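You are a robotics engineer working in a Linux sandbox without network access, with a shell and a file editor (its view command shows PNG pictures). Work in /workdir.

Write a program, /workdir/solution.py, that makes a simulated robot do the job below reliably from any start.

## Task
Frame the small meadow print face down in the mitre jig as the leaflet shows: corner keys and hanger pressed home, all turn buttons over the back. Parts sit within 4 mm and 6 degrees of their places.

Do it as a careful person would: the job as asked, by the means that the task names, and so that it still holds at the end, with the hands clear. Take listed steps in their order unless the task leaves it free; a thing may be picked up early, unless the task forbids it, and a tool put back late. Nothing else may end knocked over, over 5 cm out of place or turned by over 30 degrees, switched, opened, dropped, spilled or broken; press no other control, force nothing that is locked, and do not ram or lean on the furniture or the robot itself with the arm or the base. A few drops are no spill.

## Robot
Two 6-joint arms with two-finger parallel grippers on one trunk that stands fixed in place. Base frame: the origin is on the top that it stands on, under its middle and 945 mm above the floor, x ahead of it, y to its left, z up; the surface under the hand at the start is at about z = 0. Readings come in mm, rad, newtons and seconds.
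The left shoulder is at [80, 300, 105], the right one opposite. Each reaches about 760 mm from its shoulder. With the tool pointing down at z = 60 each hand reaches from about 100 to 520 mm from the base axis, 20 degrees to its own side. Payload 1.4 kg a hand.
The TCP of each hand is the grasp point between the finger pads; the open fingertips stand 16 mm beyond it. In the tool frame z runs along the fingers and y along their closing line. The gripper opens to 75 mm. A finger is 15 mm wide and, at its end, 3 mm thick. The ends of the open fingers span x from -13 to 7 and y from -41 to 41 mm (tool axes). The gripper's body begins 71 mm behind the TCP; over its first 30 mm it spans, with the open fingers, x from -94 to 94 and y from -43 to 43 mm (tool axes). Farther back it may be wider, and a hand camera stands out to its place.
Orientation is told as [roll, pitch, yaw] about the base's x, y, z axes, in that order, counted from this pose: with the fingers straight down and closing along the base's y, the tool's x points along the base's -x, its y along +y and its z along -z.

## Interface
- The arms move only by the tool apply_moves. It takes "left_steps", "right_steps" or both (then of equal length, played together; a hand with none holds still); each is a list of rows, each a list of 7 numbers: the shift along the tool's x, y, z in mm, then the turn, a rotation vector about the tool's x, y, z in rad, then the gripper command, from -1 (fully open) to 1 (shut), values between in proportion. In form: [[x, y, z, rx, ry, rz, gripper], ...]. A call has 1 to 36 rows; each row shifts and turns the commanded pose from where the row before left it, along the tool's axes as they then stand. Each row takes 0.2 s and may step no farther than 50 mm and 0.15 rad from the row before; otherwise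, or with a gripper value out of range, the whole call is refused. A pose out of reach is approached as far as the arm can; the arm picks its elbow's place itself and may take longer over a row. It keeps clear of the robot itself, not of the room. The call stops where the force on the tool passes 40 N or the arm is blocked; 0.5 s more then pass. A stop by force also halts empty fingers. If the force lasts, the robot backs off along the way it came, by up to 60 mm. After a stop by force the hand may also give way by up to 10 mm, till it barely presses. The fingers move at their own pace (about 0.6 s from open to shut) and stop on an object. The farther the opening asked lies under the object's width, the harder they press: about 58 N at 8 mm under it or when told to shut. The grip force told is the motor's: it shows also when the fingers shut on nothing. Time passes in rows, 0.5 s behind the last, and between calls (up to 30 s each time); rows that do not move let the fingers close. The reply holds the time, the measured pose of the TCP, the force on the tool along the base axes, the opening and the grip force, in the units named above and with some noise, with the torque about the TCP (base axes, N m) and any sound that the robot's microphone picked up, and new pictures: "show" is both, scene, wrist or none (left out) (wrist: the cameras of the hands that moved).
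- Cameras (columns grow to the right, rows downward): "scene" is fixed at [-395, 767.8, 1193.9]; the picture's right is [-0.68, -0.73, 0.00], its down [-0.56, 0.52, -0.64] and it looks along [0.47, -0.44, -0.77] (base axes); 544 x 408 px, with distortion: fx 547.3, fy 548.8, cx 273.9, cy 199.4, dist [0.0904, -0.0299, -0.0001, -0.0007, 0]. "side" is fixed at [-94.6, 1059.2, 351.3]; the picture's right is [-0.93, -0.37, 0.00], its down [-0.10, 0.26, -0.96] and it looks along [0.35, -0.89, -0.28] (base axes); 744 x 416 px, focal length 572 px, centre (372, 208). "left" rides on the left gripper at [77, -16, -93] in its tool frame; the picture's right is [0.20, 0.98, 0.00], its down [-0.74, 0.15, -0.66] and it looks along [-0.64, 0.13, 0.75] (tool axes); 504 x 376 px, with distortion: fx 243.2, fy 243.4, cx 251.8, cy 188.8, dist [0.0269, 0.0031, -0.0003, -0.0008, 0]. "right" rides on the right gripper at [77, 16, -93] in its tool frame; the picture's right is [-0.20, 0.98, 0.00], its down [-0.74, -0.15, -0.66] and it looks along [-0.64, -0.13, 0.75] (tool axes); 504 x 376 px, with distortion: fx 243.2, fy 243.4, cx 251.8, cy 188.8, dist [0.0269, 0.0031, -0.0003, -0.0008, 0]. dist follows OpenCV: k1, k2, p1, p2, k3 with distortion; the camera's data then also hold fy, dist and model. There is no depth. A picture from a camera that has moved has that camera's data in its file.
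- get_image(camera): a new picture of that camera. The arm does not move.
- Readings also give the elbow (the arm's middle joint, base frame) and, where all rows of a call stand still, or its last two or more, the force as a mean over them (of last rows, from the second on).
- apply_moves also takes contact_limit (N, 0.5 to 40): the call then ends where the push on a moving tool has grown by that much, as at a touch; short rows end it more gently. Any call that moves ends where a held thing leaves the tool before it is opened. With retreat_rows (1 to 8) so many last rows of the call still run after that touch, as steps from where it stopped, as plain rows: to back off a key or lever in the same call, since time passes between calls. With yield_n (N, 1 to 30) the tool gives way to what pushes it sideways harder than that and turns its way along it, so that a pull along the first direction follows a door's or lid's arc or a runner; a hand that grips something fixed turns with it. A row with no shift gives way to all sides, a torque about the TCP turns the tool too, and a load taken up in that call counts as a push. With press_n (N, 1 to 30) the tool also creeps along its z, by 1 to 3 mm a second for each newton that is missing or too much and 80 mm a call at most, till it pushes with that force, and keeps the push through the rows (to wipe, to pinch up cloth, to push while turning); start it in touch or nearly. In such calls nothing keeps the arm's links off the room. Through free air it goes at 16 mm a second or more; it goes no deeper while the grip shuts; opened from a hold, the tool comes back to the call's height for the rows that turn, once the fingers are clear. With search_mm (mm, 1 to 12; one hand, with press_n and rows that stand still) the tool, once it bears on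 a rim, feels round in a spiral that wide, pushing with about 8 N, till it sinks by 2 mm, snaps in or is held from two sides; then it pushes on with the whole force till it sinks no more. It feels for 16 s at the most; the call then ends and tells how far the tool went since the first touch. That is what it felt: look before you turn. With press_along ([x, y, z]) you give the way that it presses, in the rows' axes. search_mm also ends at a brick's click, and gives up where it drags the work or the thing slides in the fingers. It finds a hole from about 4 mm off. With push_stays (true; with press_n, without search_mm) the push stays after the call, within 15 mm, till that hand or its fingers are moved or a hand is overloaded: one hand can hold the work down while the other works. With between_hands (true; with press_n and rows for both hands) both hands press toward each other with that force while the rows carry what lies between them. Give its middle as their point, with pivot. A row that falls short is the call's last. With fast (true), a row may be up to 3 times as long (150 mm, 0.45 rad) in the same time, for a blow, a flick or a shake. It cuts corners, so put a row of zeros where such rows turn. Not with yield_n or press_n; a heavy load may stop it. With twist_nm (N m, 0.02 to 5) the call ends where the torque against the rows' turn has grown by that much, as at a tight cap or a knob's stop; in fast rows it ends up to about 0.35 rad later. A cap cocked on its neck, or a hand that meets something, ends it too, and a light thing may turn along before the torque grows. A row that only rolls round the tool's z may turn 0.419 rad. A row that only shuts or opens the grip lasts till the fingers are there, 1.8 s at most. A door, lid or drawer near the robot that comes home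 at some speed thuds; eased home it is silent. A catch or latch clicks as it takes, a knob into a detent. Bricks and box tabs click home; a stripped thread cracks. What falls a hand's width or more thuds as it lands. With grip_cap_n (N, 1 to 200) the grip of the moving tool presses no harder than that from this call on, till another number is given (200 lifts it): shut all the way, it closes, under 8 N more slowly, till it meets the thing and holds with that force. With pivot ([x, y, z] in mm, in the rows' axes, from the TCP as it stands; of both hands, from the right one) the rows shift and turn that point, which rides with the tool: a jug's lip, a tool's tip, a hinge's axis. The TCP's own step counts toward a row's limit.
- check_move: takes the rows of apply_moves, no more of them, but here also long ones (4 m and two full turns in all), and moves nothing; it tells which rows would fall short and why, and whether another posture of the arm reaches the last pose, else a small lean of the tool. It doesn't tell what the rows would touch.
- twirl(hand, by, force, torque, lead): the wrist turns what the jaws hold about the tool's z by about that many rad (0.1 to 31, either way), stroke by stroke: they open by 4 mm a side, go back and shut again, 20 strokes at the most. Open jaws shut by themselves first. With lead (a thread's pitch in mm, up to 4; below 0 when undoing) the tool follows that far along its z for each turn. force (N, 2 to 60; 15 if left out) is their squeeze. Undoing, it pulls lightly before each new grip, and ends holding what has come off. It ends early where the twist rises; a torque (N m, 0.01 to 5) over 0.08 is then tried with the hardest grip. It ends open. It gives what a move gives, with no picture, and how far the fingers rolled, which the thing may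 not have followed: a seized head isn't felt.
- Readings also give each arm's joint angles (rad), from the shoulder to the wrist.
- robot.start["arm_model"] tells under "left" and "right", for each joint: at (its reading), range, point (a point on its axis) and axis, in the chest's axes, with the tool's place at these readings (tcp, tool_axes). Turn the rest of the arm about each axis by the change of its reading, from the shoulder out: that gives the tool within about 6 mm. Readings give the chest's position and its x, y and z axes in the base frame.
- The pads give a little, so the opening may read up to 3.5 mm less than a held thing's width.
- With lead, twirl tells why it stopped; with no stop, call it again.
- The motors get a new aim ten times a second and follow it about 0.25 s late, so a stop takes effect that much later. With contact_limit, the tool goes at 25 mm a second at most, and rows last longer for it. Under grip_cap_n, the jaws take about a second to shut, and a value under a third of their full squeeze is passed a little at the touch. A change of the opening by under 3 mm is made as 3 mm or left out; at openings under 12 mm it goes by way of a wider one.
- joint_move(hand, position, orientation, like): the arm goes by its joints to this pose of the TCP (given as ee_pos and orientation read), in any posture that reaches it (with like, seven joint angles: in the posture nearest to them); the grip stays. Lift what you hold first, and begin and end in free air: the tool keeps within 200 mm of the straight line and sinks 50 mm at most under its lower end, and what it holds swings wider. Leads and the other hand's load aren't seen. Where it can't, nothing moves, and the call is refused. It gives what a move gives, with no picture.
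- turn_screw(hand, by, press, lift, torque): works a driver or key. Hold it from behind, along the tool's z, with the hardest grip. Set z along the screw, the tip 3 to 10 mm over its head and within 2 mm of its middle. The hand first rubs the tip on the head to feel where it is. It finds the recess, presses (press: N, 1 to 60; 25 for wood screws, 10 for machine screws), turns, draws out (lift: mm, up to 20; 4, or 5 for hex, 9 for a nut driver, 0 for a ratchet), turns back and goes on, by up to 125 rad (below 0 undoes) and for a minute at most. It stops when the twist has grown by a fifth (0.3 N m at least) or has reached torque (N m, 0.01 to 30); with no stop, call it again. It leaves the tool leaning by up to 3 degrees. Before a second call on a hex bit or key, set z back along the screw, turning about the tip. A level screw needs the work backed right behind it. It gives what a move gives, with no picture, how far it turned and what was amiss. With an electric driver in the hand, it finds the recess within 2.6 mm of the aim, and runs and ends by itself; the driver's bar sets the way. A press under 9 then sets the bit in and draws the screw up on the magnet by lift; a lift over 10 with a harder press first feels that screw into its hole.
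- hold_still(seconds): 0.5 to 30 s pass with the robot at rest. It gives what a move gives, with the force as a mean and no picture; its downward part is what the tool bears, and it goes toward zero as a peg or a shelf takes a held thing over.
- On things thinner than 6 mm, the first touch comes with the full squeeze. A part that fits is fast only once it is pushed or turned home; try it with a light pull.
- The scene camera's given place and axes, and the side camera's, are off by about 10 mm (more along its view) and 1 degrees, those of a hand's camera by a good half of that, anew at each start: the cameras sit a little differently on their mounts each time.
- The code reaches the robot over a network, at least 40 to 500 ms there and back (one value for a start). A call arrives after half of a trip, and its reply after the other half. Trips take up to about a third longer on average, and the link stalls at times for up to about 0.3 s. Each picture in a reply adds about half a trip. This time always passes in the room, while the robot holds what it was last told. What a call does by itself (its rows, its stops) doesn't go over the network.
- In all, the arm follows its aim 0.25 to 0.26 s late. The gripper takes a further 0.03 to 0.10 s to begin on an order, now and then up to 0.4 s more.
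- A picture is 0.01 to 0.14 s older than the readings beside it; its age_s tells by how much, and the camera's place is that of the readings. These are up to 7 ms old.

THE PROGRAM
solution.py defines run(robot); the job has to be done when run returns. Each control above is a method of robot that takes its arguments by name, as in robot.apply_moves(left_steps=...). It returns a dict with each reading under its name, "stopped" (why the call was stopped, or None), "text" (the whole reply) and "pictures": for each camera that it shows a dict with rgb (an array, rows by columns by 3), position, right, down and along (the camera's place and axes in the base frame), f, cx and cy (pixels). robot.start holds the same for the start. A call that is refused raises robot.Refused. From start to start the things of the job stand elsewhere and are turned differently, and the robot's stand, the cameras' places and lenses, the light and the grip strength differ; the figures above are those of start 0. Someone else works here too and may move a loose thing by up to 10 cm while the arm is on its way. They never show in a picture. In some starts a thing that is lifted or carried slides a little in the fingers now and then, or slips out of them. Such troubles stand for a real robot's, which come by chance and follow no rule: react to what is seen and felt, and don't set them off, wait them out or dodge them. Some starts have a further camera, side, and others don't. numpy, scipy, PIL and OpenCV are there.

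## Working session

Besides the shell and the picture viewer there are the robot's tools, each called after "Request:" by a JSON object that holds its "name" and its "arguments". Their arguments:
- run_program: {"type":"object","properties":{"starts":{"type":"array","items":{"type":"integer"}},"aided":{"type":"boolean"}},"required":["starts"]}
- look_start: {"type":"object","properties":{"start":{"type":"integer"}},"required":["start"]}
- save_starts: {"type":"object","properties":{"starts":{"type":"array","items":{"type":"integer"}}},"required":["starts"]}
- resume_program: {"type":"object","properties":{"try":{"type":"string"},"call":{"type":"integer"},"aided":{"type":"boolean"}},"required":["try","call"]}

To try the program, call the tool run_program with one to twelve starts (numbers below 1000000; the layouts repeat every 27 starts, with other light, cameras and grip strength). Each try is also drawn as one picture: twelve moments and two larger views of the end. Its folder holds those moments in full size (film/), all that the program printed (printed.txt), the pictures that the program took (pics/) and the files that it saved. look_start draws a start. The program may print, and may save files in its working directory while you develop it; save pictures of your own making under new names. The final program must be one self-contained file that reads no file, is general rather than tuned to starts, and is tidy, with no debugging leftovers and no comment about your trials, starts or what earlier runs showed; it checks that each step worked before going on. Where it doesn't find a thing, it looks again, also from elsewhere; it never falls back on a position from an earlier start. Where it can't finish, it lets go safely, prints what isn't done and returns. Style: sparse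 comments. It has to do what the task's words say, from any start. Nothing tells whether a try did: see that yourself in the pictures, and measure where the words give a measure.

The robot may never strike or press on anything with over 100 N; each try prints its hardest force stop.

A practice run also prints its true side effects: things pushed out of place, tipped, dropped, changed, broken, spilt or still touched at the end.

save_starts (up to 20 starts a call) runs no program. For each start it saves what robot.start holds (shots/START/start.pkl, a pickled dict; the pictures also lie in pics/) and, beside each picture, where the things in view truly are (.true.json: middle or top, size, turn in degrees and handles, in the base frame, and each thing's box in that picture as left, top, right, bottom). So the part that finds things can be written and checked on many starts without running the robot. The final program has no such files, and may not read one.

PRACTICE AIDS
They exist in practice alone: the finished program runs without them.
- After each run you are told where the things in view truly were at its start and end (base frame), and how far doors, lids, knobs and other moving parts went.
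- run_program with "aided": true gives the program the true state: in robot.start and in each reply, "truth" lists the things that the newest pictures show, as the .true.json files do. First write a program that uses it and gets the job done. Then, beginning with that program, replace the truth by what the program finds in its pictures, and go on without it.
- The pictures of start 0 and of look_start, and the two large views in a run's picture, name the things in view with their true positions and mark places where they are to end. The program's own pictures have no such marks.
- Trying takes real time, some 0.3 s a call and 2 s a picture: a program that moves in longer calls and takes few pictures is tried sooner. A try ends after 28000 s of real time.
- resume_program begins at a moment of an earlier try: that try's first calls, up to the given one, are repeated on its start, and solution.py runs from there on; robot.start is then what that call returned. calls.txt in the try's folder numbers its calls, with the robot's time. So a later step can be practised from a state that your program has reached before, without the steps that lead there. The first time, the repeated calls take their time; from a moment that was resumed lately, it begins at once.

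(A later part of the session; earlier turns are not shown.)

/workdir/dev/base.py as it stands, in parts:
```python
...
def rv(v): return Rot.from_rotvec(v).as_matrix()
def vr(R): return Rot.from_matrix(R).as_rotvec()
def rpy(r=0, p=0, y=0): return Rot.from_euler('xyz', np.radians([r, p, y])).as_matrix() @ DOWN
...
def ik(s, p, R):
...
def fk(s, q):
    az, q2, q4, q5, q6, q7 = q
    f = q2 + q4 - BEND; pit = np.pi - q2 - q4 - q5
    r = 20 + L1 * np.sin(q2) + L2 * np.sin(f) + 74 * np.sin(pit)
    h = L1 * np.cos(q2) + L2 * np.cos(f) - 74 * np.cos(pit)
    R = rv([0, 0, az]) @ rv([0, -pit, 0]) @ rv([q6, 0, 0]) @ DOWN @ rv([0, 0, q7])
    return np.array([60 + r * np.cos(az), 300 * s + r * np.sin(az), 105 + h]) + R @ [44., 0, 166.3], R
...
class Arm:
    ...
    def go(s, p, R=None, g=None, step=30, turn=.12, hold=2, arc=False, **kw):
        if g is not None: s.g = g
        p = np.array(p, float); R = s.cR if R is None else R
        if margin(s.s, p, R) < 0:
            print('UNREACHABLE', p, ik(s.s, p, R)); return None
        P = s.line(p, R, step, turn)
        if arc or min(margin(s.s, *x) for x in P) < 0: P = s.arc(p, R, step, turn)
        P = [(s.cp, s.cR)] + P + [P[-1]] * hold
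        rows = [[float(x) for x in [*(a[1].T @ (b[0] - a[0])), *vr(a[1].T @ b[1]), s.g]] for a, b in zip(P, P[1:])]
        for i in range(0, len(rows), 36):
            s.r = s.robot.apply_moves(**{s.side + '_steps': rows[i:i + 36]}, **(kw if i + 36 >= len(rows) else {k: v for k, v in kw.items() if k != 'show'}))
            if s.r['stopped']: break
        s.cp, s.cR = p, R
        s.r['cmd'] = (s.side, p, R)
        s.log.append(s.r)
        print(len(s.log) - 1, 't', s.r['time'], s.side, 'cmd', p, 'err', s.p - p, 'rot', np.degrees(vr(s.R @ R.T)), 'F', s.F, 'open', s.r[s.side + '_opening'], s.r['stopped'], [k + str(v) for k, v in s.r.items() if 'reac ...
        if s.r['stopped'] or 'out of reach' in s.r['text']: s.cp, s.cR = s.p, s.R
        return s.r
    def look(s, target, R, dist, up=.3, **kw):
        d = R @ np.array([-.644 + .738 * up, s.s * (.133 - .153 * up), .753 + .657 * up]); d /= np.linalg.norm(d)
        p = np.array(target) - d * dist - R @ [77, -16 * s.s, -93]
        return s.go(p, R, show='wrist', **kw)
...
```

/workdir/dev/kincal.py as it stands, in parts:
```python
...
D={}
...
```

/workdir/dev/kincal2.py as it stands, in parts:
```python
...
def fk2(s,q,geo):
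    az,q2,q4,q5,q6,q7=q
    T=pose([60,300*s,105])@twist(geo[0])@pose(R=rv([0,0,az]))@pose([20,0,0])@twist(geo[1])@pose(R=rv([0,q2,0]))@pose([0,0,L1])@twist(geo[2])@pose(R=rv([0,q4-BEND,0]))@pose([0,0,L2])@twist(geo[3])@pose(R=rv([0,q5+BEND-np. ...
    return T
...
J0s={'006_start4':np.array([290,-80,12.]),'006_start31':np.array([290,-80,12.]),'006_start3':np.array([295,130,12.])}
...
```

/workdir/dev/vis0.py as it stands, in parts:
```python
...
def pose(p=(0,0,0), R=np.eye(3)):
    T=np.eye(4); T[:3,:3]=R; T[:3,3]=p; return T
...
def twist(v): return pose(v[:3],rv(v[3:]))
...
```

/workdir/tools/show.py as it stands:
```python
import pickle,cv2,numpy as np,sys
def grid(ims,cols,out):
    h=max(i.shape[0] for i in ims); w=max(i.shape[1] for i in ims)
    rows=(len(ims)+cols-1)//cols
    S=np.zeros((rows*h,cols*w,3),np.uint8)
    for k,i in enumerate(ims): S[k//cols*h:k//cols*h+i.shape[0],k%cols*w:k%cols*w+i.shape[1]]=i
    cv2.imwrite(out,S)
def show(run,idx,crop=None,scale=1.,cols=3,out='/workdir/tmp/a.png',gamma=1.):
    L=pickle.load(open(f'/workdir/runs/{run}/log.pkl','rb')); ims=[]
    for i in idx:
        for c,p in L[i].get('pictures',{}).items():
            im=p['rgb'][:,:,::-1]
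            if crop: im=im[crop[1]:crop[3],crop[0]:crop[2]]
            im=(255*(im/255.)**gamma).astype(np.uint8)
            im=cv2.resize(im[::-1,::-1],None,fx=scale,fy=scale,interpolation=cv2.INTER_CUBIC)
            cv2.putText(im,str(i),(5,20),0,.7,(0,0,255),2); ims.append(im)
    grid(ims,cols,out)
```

```bash
cd /workdir; cat > dev/kincal3.py <<'E'
import sys; sys.path[:0]=['/workdir/dev','/workdir/tools']
from kincal2 import *
D.update(pickle.load(open('/workdir/tmp/D.pkl','rb')))
def fit3(run,feats,gs,show=True,scale=0.):
    nf=len(feats); J0=J0s[run]
    sa=np.r_[[6]*3,[.02]*3,np.concatenate([np.ones(6)*f[1] for f in feats]),np.ravel(gs)]; na=len(sa)
    sig=np.r_[30,30,5,.03,scale,sa,sa]; act=sig>0
    def full(x): y=np.zeros(len(sig)); y[act]=x*sig[act]; return y
    def res(x):
        out=[]; Y=full(x); J=pose(J0+Y[:3],rv([0,0,Y[3]]))
        for a,side in enumerate(['left','right']):
            s=1-2*a; y=Y[5+a*na:5+(a+1)*na]; d=D[run,side]; m0=d[0]['mount'].copy(); m0[:3,3]=[77,-16*s,-93]
            for e in d:
                dq=sum(y[6+6*j:12+6*j]*f[0](e) for j,f in enumerate(feats)); Tm=e['T'].copy(); Tm[:3,3]*=1+Y[4]
                E=inv(fk2(s,e['q']+dq,y[-36:].reshape(6,6))@m0@twist(y[:6]))@J@inv(Tm); c=Tm[:3,3]; out.append(np.r_[app(E,c)-c,np.degrees(vr(E[:3,:3]))*4])
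        return np.ravel(out)/.25
    x,r,H=gn(res,np.zeros(act.sum()),4,np.ones(act.sum()),4); r=r.reshape(-1,6)*.25; Y=full(x)
    print(run,'J',J0+Y[:3],np.degrees(Y[3]).round(2),'scale',Y[4].round(4),'rms mm',r[:,:3].std(0),'deg',r[:,3:].std(0)/4)
    for a in (0,1):
        y=Y[5+a*na:5+(a+1)*na]
        if show: print('    mount',y[:3],np.degrees(y[3:6]),'| deg:',*np.degrees(y[6:-36]).reshape(-1,6),'base',(y[-36:-30]*[1,1,1,57.3,57.3,57.3]))
    return Y,r
if __name__=='__main__':
    gs=np.zeros((6,6)); gs[0]=[1,1,1,.02,.02,0]
    F=[(lambda e:1,.04),(lambda e:e['g'],.004),(lambda e:np.sign(e['dq']),.003)]
    for run in sorted(logs): fit3(run,F,gs,scale=.01)
    F2=F+[(lambda e:e['q']-[0,0.3,1.6,1.1,0,0],.01)]
    gs[0]=[1,1,1,.0,.0,0]
    for run in sorted(logs): fit3(run,F2,gs,scale=.01)
    F2=F+[(lambda e:e['qc']-e['q'],.3)]
    gs[0]=[1,1,1,.02,.02,0]
    for run in sorted(logs): fit3(run,F2,gs,scale=.01)
E
time python3 dev/kincal3.py
```

```text
006_start3 J [305.97 104.61  13.39] -2.75 scale -0.0017 rms mm [0.28 0.27 0.27] deg [0.06 0.06 0.07]
    mount [-1.41  0.94 -0.67] [ 0.44 -0.1   0.14] | deg: [-2.62 -0.54 -0.09 -3.65 -0.    0.26] [ 0.    0.02  0.    0.42  0.41 -0.15] [-0.14  0.   -0.01  0.   -0.08 -0.05] base [-0.23  1.21  1.29  0.26  0.07  0.  ]
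    mount [-2.75 -0.82 -9.74] [-0.2  -0.27 -0.17] | deg: [-3.83  0.15  0.15  3.17  3.3  -0.52] [ 0.    0.04  0.04  0.16  0.6  -0.07] [-0.15 -0.06 -0.02 -0.03 -0.04 -0.04] base [ 0.21 -1.18 -1.35 -0.59 -0.83  0.  ]
006_start31 J [282.49 -91.48  16.56] -0.96 scale -0.0017 rms mm [0.33 0.29 0.26] deg [0.07 0.07 0.06]
    mount [-2.96 -3.95 -1.08] [ 0.69 -0.   -0.49] | deg: [-0.78 -0.59  0.55  2.02 -1.42 -2.48] [ 0.    0.05  0.06  0.19  0.38 -0.02] [-0.13 -0.06 -0.04 -0.05 -0.04 -0.06] base [-0.07  2.27  0.94  0.51 -0.75  0.  ]
    mount [1.92 4.65 6.27] [-0.08  0.39 -0.77] | deg: [-1.34 -0.1   0.21  4.82  1.34 -2.93] [ 0.    0.02 -0.01  0.58  0.5  -0.15] [-0.15 -0.04  0.02 -0.05 -0.04 -0.03] base [ 0.08 -2.26 -1.13 -0.44 -0.53  0.  ]
006_start4 J [282.48 -91.52  16.95] -0.95 scale -0.0005 rms mm [0.34 0.3  0.26] deg [0.08 0.06 0.07]
    mount [-0.37  1.14  3.62] [ 0.07 -0.08 -0.93] | deg: [-0.78 -0.44  0.63  2.11 -1.4  -2.64] [ 0.    0.05  0.03  0.16  0.46 -0.05] [-0.15 -0.05 -0.02 -0.04 -0.05 -0.05] base [-0.07  2.11  0.65  0.38 -0.81  0.  ]
    mount [ 1.04 -2.12  3.21] [ 0.22  0.19 -0.74] | deg: [-1.35 -0.04  0.35  4.82  1.31 -2.43] [ 0.    0.02 -0.03  0.58  0.66 -0.22] [-0.13 -0.04  0.01 -0.05 -0.04 -0.04] base [ 0.08 -2.1  -0.85 -0.37 -0.57  0.  ]
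006_start3 J [305.74 105.05  13.53] -2.43 scale -0.0148 rms mm [0.42 0.45 0.42] deg [0.11 0.09 0.08]
    mount [-1.65  1.03  1.35] [ 0.41 -0.12  0.17] | deg: [-2.22  0.25  0.31 -3.7   0.09  0.35] [ 0.   -0.14  0.06  0.43  0.12 -0.12] [-0.14  0.01 -0.01  0.02 -0.07 -0.04] [-0.02  0.89 -0.57 -0.54 -0.32 -0.01] base [-0.21 -1.55  0.59  0.    0.    0.  ]
    mount [-1.51 -1.25 -8.03] [-0.32 -0.29 -0.44] | deg: [-3.93  1.05  0.69  2.31  2.65 -0.89] [ 0.   -0.12  0.13  0.27  0.31  0.11] [-0.15 -0.06  0.   -0.02 -0.04 -0.03] [ 0.06  0.45 -1.04 -0.4  -0.05 -0.04] base [ 0.2   1.57 -0.65  0.    0.    0.  ]
006_start31 J [284.6  -91.95  16.9 ] -1.14 scale -0.0098 rms mm [0.54 0.63 0.42] deg [0.16 0.12 0.07]
    mount [-3.71 -4.5   0.73] [ 0.68 -0.02 -0.28] | deg: [-0.33  1.03  0.94  2.1  -0.81 -2.  ] [ 0.   -0.2   0.02  0.19 -0.01  0.03] [-0.15 -0.09  0.03 -0.01 -0.05 -0.05] [ 0.15  1.82 -0.23 -0.3  -0.21 -0.03] base [-0.08 -1.04  0.46  0.    0.    0.  ]
    mount [2.72 5.14 7.18] [-0.04  0.41 -0.96] | deg: [-2.05  0.33  1.74  4.49  0.89 -3.31] [ 0.   -0.08 -0.19  0.64  0.18 -0.07] [-0.15 -0.01  0.03 -0.04 -0.04 -0.06] [ 0.07  0.55 -0.34 -0.12  0.03 -0.03] base [ 0.09  1.05 -0.66  0.    0.    0.  ]
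006_start4 J [284.59 -91.99  17.3 ] -1.13 scale -0.0071 rms mm [0.59 0.61 0.44] deg [0.16 0.12 0.07]
    mount [-1.13  0.75  4.96] [ 0.06 -0.1  -0.72] | deg: [-0.33  0.84  0.96  2.13 -0.79 -2.18] [ 0.   -0.17 -0.    0.21 -0.02  0.  ] [-0.17 -0.09  0.04 -0.01 -0.06 -0.05] [ 0.16  1.62 -0.18 -0.16 -0.16 -0.04] base [-0.08 -0.98  0.33  0.    0.    0.  ]
    mount [ 1.87 -1.53  3.81] [ 0.25  0.2  -0.93] | deg: [-2.06  0.13  1.65  4.56  0.88 -2.79] [ 0.   -0.06 -0.19  0.61  0.13 -0.12] [-0.14 -0.01  0.02 -0.04 -0.04 -0.08] [ 0.07  0.37 -0.25 -0.12 -0.03  0.  ] base [ 0.09  0.99 -0.55  0.    0.    0.  ]
006_start3 J [305.96 104.61  13.38] -2.75 scale -0.0018 rms mm [0.28 0.25 0.28] deg [0.06 0.06 0.07]
    mount [-1.4   0.94 -0.67] [ 0.44 -0.1   0.14] | deg: [-2.64 -0.54 -0.06 -3.66  0.01  0.26] [ 0.    0.01 -0.    0.41  0.41 -0.16] [-0.15  0.04  0.   -0.01 -0.11 -0.06] [ 2.83 -4.84 -1.59  0.81  2.92  1.47] base [-0.23  1.2   1.33  0.25  0.08  0.  ]
    mount [-2.74 -0.81 -9.73] [-0.2  -0.27 -0.18] | deg: [-3.83  0.14  0.03  3.18  3.31 -0.52] [ 0.    0.05  0.06  0.16  0.6  -0.06] [-0.13 -0.02 -0.   -0.02 -0.05 -0.05] [-4.51 -2.73 -2.02 -0.57  1.14  1.34] base [ 0.21 -1.17 -1.39 -0.59 -0.83  0.  ]
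006_start31 J [282.46 -91.45  16.24] -0.95 scale -0.002 rms mm [0.28 0.25 0.25] deg [0.07 0.06 0.06]
    mount [-2.94 -3.94 -1.02] [ 0.69  0.   -0.49] | deg: [-0.78 -0.59  0.65  1.98 -1.43 -2.49] [ 0.    0.05  0.05  0.22  0.4  -0.03] [-0.12 -0.04 -0.01 -0.02 -0.02 -0.03] [-1.5  -1.63 -3.59 -2.4  -2.23 -3.75] base [-0.07  2.22  0.7   0.51 -0.77  0.  ]
    mount [1.96 4.55 6.5 ] [-0.08  0.39 -0.77] | deg: [-1.32 -0.15 -0.03  4.74  1.3  -2.92] [ 0.    0.04  0.06  0.54  0.52 -0.12] [-0.14 -0.02  0.05  0.02 -0.12 -0.04] [-2.33 -5.19 -4.68 -6.51 10.49  2.19] base [ 0.08 -2.21 -0.87 -0.39 -0.53  0.  ]
006_start4 J [282.37 -91.59  16.97] -0.95 scale -0.0005 rms mm [0.3  0.27 0.26] deg [0.07 0.06 0.06]
    mount [-0.36  1.19  3.54] [ 0.07 -0.08 -0.93] | deg: [-0.79 -0.48  0.68  2.1  -1.41 -2.65] [ 0.    0.05  0.02  0.17  0.44 -0.05] [-0.14 -0.04 -0.01 -0.04 -0.09 -0.06] [-4.41 -0.89 -1.81 -0.01  4.61  2.19] base [-0.07  2.04  0.57  0.39 -0.82  0.  ]
    mount [ 1.05 -2.05  3.19] [ 0.21  0.19 -0.74] | deg: [-1.35 -0.09  0.43  4.79  1.29 -2.43] [ 0.    0.03 -0.03  0.59  0.67 -0.2 ] [-0.12  0.02  0.06 -0.02 -0.08 -0.05] [-4.71 -7.99 -5.44 -3.17  4.25  1.43] base [ 0.08 -2.02 -0.77 -0.34 -0.57  0.  ]
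real	0m49.301s
user	0m52.700s
sys	0m0.236s
```

```bash
cd /workdir; sed -i "s/        print(len(s.log) - 1, 't'/        if s.r['stopped'] or 'out of reach' in s.r['text']: print(len(s.log) - 1, 't'/" dev/base.py; cat > dev/e4.py <<'E'
def run(robot):
    log=[]; L=Arm(robot,'left',log); R=Arm(robot,'right',log)
    import os
    try: print(os.getcwd(), len(open('/workdir/dev/base.py').read()))
    except Exception as e: print(e)
    rng=np.random.default_rng(1)
    for A in (R,L):
        A.go(A.p+[0,0,20],rpy(0,-10,0))
        A.go([230,A.s*330,200],rpy(0,-20,0),arc=True)
        A.go([290,-A.s*-30-80,90],rpy(0,0,-A.s*45),arc=True)
        for g in (-1,-.6,-.2,.2,.6,.85,1): A.go(A.cp,g=g,hold=5,show='wrist')
        A.go([230,A.s*330,200],rpy(0,-20,0),g=-1,arc=True)
    tgt=np.array([290,40,170.])
    R.look(tgt+[0,0,-10],rpy(0,-50,60),240,up=.25,arc=True)
    for g in (-1,1):
        for Rl in [rpy(0,-10,0)@rv([0,0,a]) for a in np.radians([-140,-100,-60,-20,20,55])]+[rpy(0,-80,-60)]:
            if L.go(tgt+[0,0,-40],Rl,g=g,arc=True,hold=4):
                log[-1]['pictures']=robot.get_image(camera='right')['pictures']
    L.go([230,330,200],rpy(0,-20,0),g=-1,arc=True)
    print('friction from',len(log))
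    R.go([300,-100,90],rpy(0,0,40),arc=True)
    for j in range(6):
        q=ik(-1,R.cp,R.cR)
        for d in [.004]*5+[-.004]*10+[.004]*7:
            q=q+np.eye(6)[j]*d; R.go(*fk(-1,q),hold=1)
    for k in range(3):
        log.append(robot.hold_still(seconds=2))
    pickle.dump(log,open('log.pkl','wb'))
E
cat dev/base.py dev/e4.py > solution.py
```

```text
(no output)
```

Request:
{"name": "run_program", "arguments": {"starts": [4], "aided": true}}

```text
start 4: the program ran to its end; ended at 243 s after 180 calls; force stops 0; side effects: none; picture: runs/007_start4/film.png
truly, at the start (base frame, mm): long walnut moulding middle [283.0, 107.0, 11.0], turned -167.0 degrees; short walnut moulding middle [359.0, 297.0, 11.0], turned 0.0 degrees; long walnut moulding middle [323.0, 399.0, 11.0], turned -27.0 degrees; short walnut moulding middle [333.0, 209.0, 11.0], turned -161.0 degrees; acrylic glazing middle [440.0, -385.0, 70.0], turned 0.0 degrees; window mount middle [440.0, -457.0, 70.0], turned 0.0 degrees; small meadow print middle [440.0, -349.0, 70.0], turned 0.0 degrees; foam filler sheet middle [440.0, -422.0, 70.0], turned 0.0 degrees; hardboard back middle [440.0, -497.0, 70.0], turned 0.0 degrees; dovetail key middle [309.0, -443.0, 8.0], turned 95.0 degrees; dovetail key middle [283.0, -283.0, 8.0], turned 89.0 degrees; dovetail key middle [174.0, -334.0, 8.0], turned 98.0 degrees; dovetail key middle [297.0, -593.0, 8.0], turned -50.0 degrees; press-on hanger middle [124.0, -475.0, 5.0], turned 156.0 degrees; third turn button middle [369.0, 299.0, 26.0], turned to 0.0 degrees (shut 0.0, open 110.0); fifth turn button middle [368.0, 378.0, 26.0], turned to 0.0 degrees (shut 0.0, open 110.0)
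truly, at the end (base frame, mm): long walnut moulding middle [283.0, 107.0, 11.0], turned -167.0 degrees; short walnut moulding middle [359.0, 297.0, 11.0], turned 0.0 degrees; long walnut moulding middle [323.0, 399.0, 11.0], turned -27.0 degrees; short walnut moulding middle [333.0, 209.0, 11.0], turned -161.0 degrees; acrylic glazing middle [440.0, -385.0, 70.0], turned 0.0 degrees; window mount middle [440.0, -457.0, 70.0], turned 0.0 degrees; small meadow print middle [440.0, -349.0, 70.0], turned 0.0 degrees; foam filler sheet middle [440.0, -422.0, 70.0], turned 0.0 degrees; hardboard back middle [440.0, -497.0, 70.0], turned 0.0 degrees; dovetail key middle [309.0, -443.0, 8.0], turned 95.0 degrees; dovetail key middle [283.0, -283.0, 8.0], turned 89.0 degrees; dovetail key middle [174.0, -334.0, 8.0], turned 98.0 degrees; dovetail key middle [297.0, -593.0, 8.0], turned -50.0 degrees; press-on hanger middle [124.0, -475.0, 5.0], turned 156.0 degrees; fourth turn button middle [298.0, 414.0, 26.0], turned to 0.0 degrees (shut 0.0, open 110.0); walnut frame leaflet middle [527.0, -83.0, 133.0], turned -91.0 degrees
truly, parts that move: third turn button turns from 0 (shut) to 110 (open) degrees: 0 at the start, 0 to 0 on the way, 0 at the end; fifth turn button turns from 0 (shut) to 110 (open) degrees: 0 at the start, 0 to 0 on the way, 0 at the end; fourth turn button turns from 0 (shut) to 110 (open) degrees: 0 at the start, 0 to 0 on the way, 0 at the end; second turn button turns from 0 (shut) to 110 (open) degrees: 0 at the start, 0 to 0 on the way, 0 at the end; first turn button turns from 0 (shut) to 110 (open) degrees: 0 at the start, 0 to 0 on the way, 0 at the end
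/workdir/runs/007_start4 4522
UNREACHABLE [290.  40. 130.] [-0.94  0.02  1.82  1.2   0.14  2.9 ]
UNREACHABLE [290.  40. 130.] [-0.84  0.04  1.79  1.2   0.13 -2.58]
UNREACHABLE [290.  40. 130.] [-0.94  0.02  1.82  1.2   0.14  2.9 ]
UNREACHABLE [290.  40. 130.] [-0.84  0.04  1.79  1.2   0.13 -2.58]
friction from 34
```

```bash
cd /workdir; ls runs; python3 -c "
import sys; sys.path.insert(0,'tools')
from show import *
show('007_start4',list(range(22,38)),crop=(110,0,400,260),scale=1.6,gamma=.55,cols=4)"
```

```text
002_start1
004_start4
005_start4
006_start3
006_start31
006_start4
007_start4
```

View /workdir/tmp/a.png

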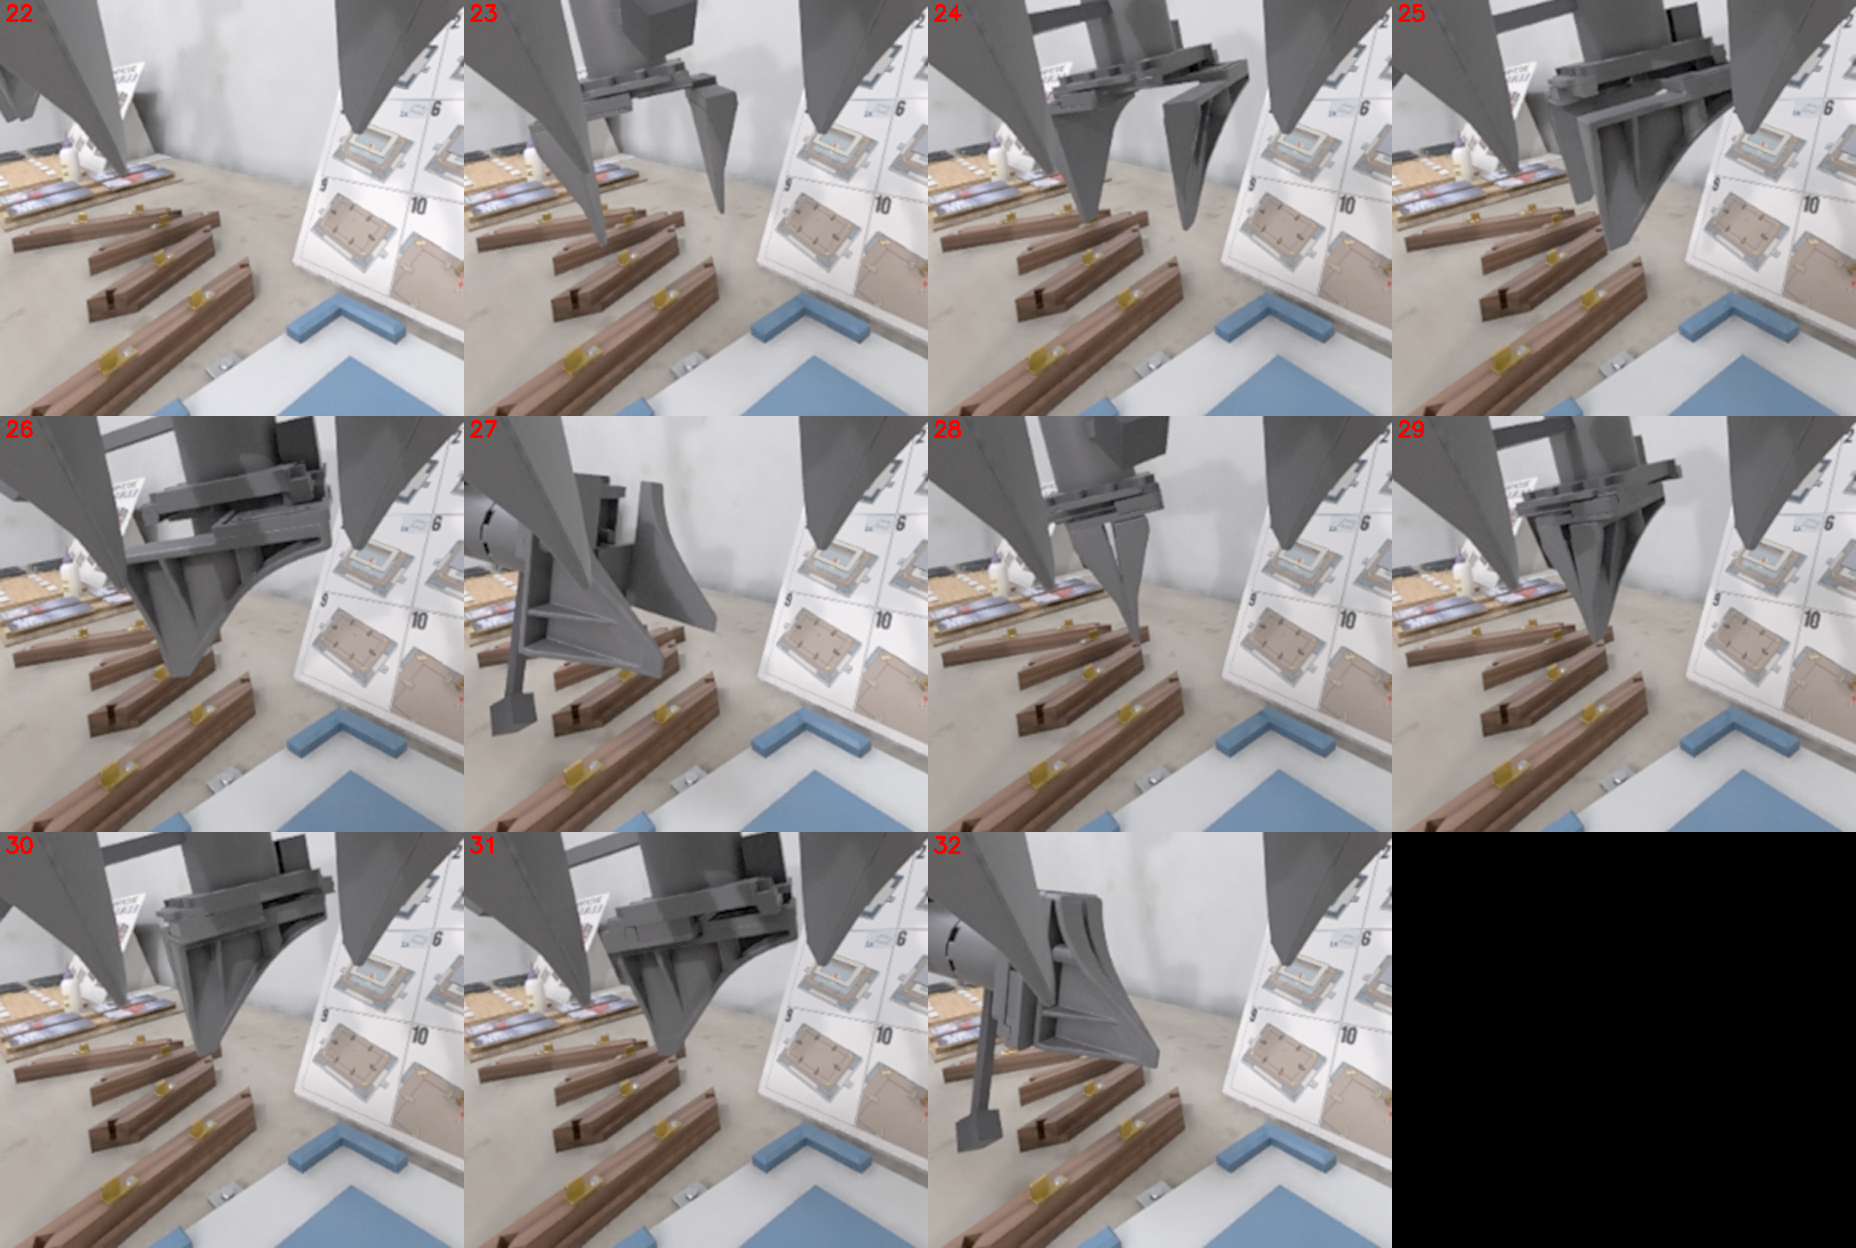

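```bash
cd /workdir && ls -la . dev tools tmp runs && cat dev/base.py
```

```text
.:
total 44
drwxr-xr-x  9 agent agent 4096 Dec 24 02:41 .
drwxr-xr-x 22 root  root  4096 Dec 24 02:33 ..
drwxr-xr-x  2 agent agent 4096 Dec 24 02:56 dev
drwxr-xr-x  2 agent agent 4096 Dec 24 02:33 pics
drwxr-xr-x  9 agent agent 4096 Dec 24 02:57 runs
drwxr-xr-x 31 agent agent 4096 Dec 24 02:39 shots
-rw-r--r--  1 agent agent 5824 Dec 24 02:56 solution.py
drwxr-xr-x  3 agent agent 4096 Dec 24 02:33 start0
drwxr-xr-x  2 agent agent 4096 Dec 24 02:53 tmp
drwxr-xr-x  2 agent agent 4096 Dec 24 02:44 tools

dev:
total 56
drwxr-xr-x 2 agent agent 4096 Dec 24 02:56 .
drwxr-xr-x 9 agent agent 4096 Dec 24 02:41 ..
-rw-r--r-- 1 agent agent 4522 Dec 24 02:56 base.py
-rw-r--r-- 1 agent agent  872 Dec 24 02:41 e1.py
-rw-r--r-- 1 agent agent 1542 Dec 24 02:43 e2.py
-rw-r--r-- 1 agent agent 1523 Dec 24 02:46 e3.py
-rw-r--r-- 1 agent agent 1302 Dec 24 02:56 e4.py
-rw-r--r-- 1 agent agent 3411 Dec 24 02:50 jigcal.py
-rw-r--r-- 1 agent agent 3280 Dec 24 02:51 kincal.py
-rw-r--r-- 1 agent agent 2654 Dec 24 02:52 kincal2.py
-rw-r--r-- 1 agent agent 1888 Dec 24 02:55 kincal3.py
-rw-r--r-- 1 agent agent 5620 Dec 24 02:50 vis0.py

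runs:
total 36
drwxr-xr-x 9 agent agent 4096 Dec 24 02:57 .
drwxr-xr-x 9 agent agent 4096 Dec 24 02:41 ..
drwxr-xr-x 3 agent agent 4096 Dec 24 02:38 002_start1
drwxr-xr-x 4 agent agent 4096 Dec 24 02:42 004_start4
drwxr-xr-x 4 agent agent 4096 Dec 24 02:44 005_start4
drwxr-xr-x 4 agent agent 4096 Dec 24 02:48 006_start3
drwxr-xr-x 4 agent agent 4096 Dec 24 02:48 006_start31
drwxr-xr-x 4 agent agent 4096 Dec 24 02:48 006_start4
drwxr-xr-x 4 agent agent 4096 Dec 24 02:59 007_start4

tmp:
total 22808
drwxr-xr-x 2 agent agent    4096 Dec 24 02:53 .
drwxr-xr-x 9 agent agent    4096 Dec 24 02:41 ..
-rw-r--r-- 1 agent agent  122341 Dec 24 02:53 D.pkl
-rw-r--r-- 1 agent agent 2703181 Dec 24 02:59 a.png
-rw-r--r-- 1 agent agent 3071514 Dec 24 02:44 b.png
-rw-r--r-- 1 agent agent   36016 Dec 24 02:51 jigcal.pkl
-rw-r--r-- 1 agent agent 3401855 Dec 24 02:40 o.png
-rw-r--r-- 1 agent agent 3307279 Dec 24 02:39 sc0.png
-rw-r--r-- 1 agent agent 3370976 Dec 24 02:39 sc1.png
-rw-r--r-- 1 agent agent 3248990 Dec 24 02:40 sc2.png
-rw-r--r-- 1 agent agent 4073296 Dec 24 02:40 sd0.png

tools:
total 20
drwxr-xr-x 2 agent agent 4096 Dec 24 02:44 .
drwxr-xr-x 9 agent agent 4096 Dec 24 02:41 ..
-rw-r--r-- 1 agent agent 1209 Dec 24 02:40 geo.py
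-rw-r--r-- 1 agent agent  865 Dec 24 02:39 sheet.py
-rw-r--r-- 1 agent agent  879 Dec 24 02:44 show.py
import numpy as np, cv2, pickle
from scipy.spatial.transform import Rotation as Rot
np.set_printoptions(precision=2, suppress=True, linewidth=170)
DOWN = np.diag([-1., 1., -1.])
def rv(v): return Rot.from_rotvec(v).as_matrix()
def vr(R): return Rot.from_matrix(R).as_rotvec()
def rpy(r=0, p=0, y=0): return Rot.from_euler('xyz', np.radians([r, p, y])).as_matrix() @ DOWN
L1, L2, BEND = 264., np.hypot(245, 60), np.arctan2(60, 245)
LO = np.array([-2.58, -1.53, .04, -1.53, -1.53, -2.05]); HI = np.array([2.58, 2.05, 3.05, 1.53, 1.53, 2.05])
def ik(s, p, R):
    w = p - R @ [44., 0, 166.3] - [60, 300 * s, 105]
    az = np.arctan2(w[1], w[0])
    Rl = rv([0, 0, -az]) @ R
    z = Rl[:, 2]
    q6 = np.arcsin(np.clip(z[1], -1, 1))
    pit = np.arctan2(z[0], -z[2])
    M = (rv([0, -pit, 0]) @ rv([q6, 0, 0]) @ DOWN).T @ Rl
    q7 = np.arctan2(M[1, 0], M[0, 0])
    r = np.hypot(w[0], w[1]) - 20 - 74 * np.sin(pit)
    h = w[2] + 74 * np.cos(pit)
    d = np.hypot(r, h)
    c = (L1**2 + d * d - L2**2) / (2 * L1 * d)
    if abs(c) > 1: return None
    q2 = np.arctan2(r, h) - np.arccos(c)
    q4 = np.arctan2(r - L1 * np.sin(q2), h - L1 * np.cos(q2)) + BEND - q2
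    return np.array([az, q2, q4, np.pi - pit - q2 - q4, q6, q7])
def fk(s, q):
    az, q2, q4, q5, q6, q7 = q
    f = q2 + q4 - BEND; pit = np.pi - q2 - q4 - q5
    r = 20 + L1 * np.sin(q2) + L2 * np.sin(f) + 74 * np.sin(pit)
    h = L1 * np.cos(q2) + L2 * np.cos(f) - 74 * np.cos(pit)
    R = rv([0, 0, az]) @ rv([0, -pit, 0]) @ rv([q6, 0, 0]) @ DOWN @ rv([0, 0, q7])
    return np.array([60 + r * np.cos(az), 300 * s + r * np.sin(az), 105 + h]) + R @ [44., 0, 166.3], R
def margin(s, p, R):
    q = ik(s, np.array(p, float), R)
    if q is None: return -1
    return min((q - LO).min(), (HI - q).min(), q[2] - BEND - .25)
class Arm:
    def __init__(s, robot, side, log):
        s.robot, s.side, s.log = robot, side, log
        s.s = 1 if side == 'left' else -1
        s.r = robot.start; s.g = -1.
        s.cp, s.cR = s.p, s.R
    p = property(lambda s: np.array(s.r[s.side + '_ee_pos']))
    R = property(lambda s: Rot.from_euler('xyz', s.r[s.side + '_orientation']).as_matrix() @ DOWN)
    F = property(lambda s: np.array(s.r[s.side + '_contact_force']))
    q = property(lambda s: np.array(s.r[s.side + '_joint angles']))
    def line(s, p, R, step, turn):
        n = int(max(1, np.ceil(np.linalg.norm(p - s.cp) / step), np.ceil(np.linalg.norm(vr(s.cR.T @ R)) / turn)))
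        w = vr(s.cR.T @ R)
        return [(s.cp + (p - s.cp) * i / n, s.cR @ rv(w * i / n)) for i in range(1, n + 1)]
    def arc(s, p, R, step, turn):
        a, b = ik(s.s, s.cp, s.cR), ik(s.s, p, R)
        for n in range(1, 200):
            P = [fk(s.s, a + (b - a) * i / n) for i in range(n + 1)]
            if all(np.linalg.norm(P[i][0] - P[i + 1][0]) < step and np.linalg.norm(vr(P[i][1].T @ P[i + 1][1])) < turn for i in range(n)): return P[1:]
    def go(s, p, R=None, g=None, step=30, turn=.12, hold=2, arc=False, **kw):
        if g is not None: s.g = g
        p = np.array(p, float); R = s.cR if R is None else R
        if margin(s.s, p, R) < 0:
            print('UNREACHABLE', p, ik(s.s, p, R)); return None
        P = s.line(p, R, step, turn)
        if arc or min(margin(s.s, *x) for x in P) < 0: P = s.arc(p, R, step, turn)
        P = [(s.cp, s.cR)] + P + [P[-1]] * hold
        rows = [[float(x) for x in [*(a[1].T @ (b[0] - a[0])), *vr(a[1].T @ b[1]), s.g]] for a, b in zip(P, P[1:])]
        for i in range(0, len(rows), 36):
            s.r = s.robot.apply_moves(**{s.side + '_steps': rows[i:i + 36]}, **(kw if i + 36 >= len(rows) else {k: v for k, v in kw.items() if k != 'show'}))
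            if s.r['stopped']: break
        s.cp, s.cR = p, R
        s.r['cmd'] = (s.side, p, R)
        s.log.append(s.r)
        if s.r['stopped'] or 'out of reach' in s.r['text']: print(len(s.log) - 1, 't', s.r['time'], s.side, 'cmd', p, 'err', s.p - p, 'rot', np.degrees(vr(s.R @ R.T)), 'F', s.F, 'open', s.r[s.side + '_opening'], s.r['stopped'], [k + str(v) for k, v in s.r.items() if 'reach' in k or 'sound' in k])
        if s.r['stopped'] or 'out of reach' in s.r['text']: s.cp, s.cR = s.p, s.R
        return s.r
    def look(s, target, R, dist, up=.3, **kw):
        d = R @ np.array([-.644 + .738 * up, s.s * (.133 - .153 * up), .753 + .657 * up]); d /= np.linalg.norm(d)
        p = np.array(target) - d * dist - R @ [77, -16 * s.s, -93]
        return s.go(p, R, show='wrist', **kw)
def things(r, name): return [t for t in r['truth'] if name in t['name']]
```

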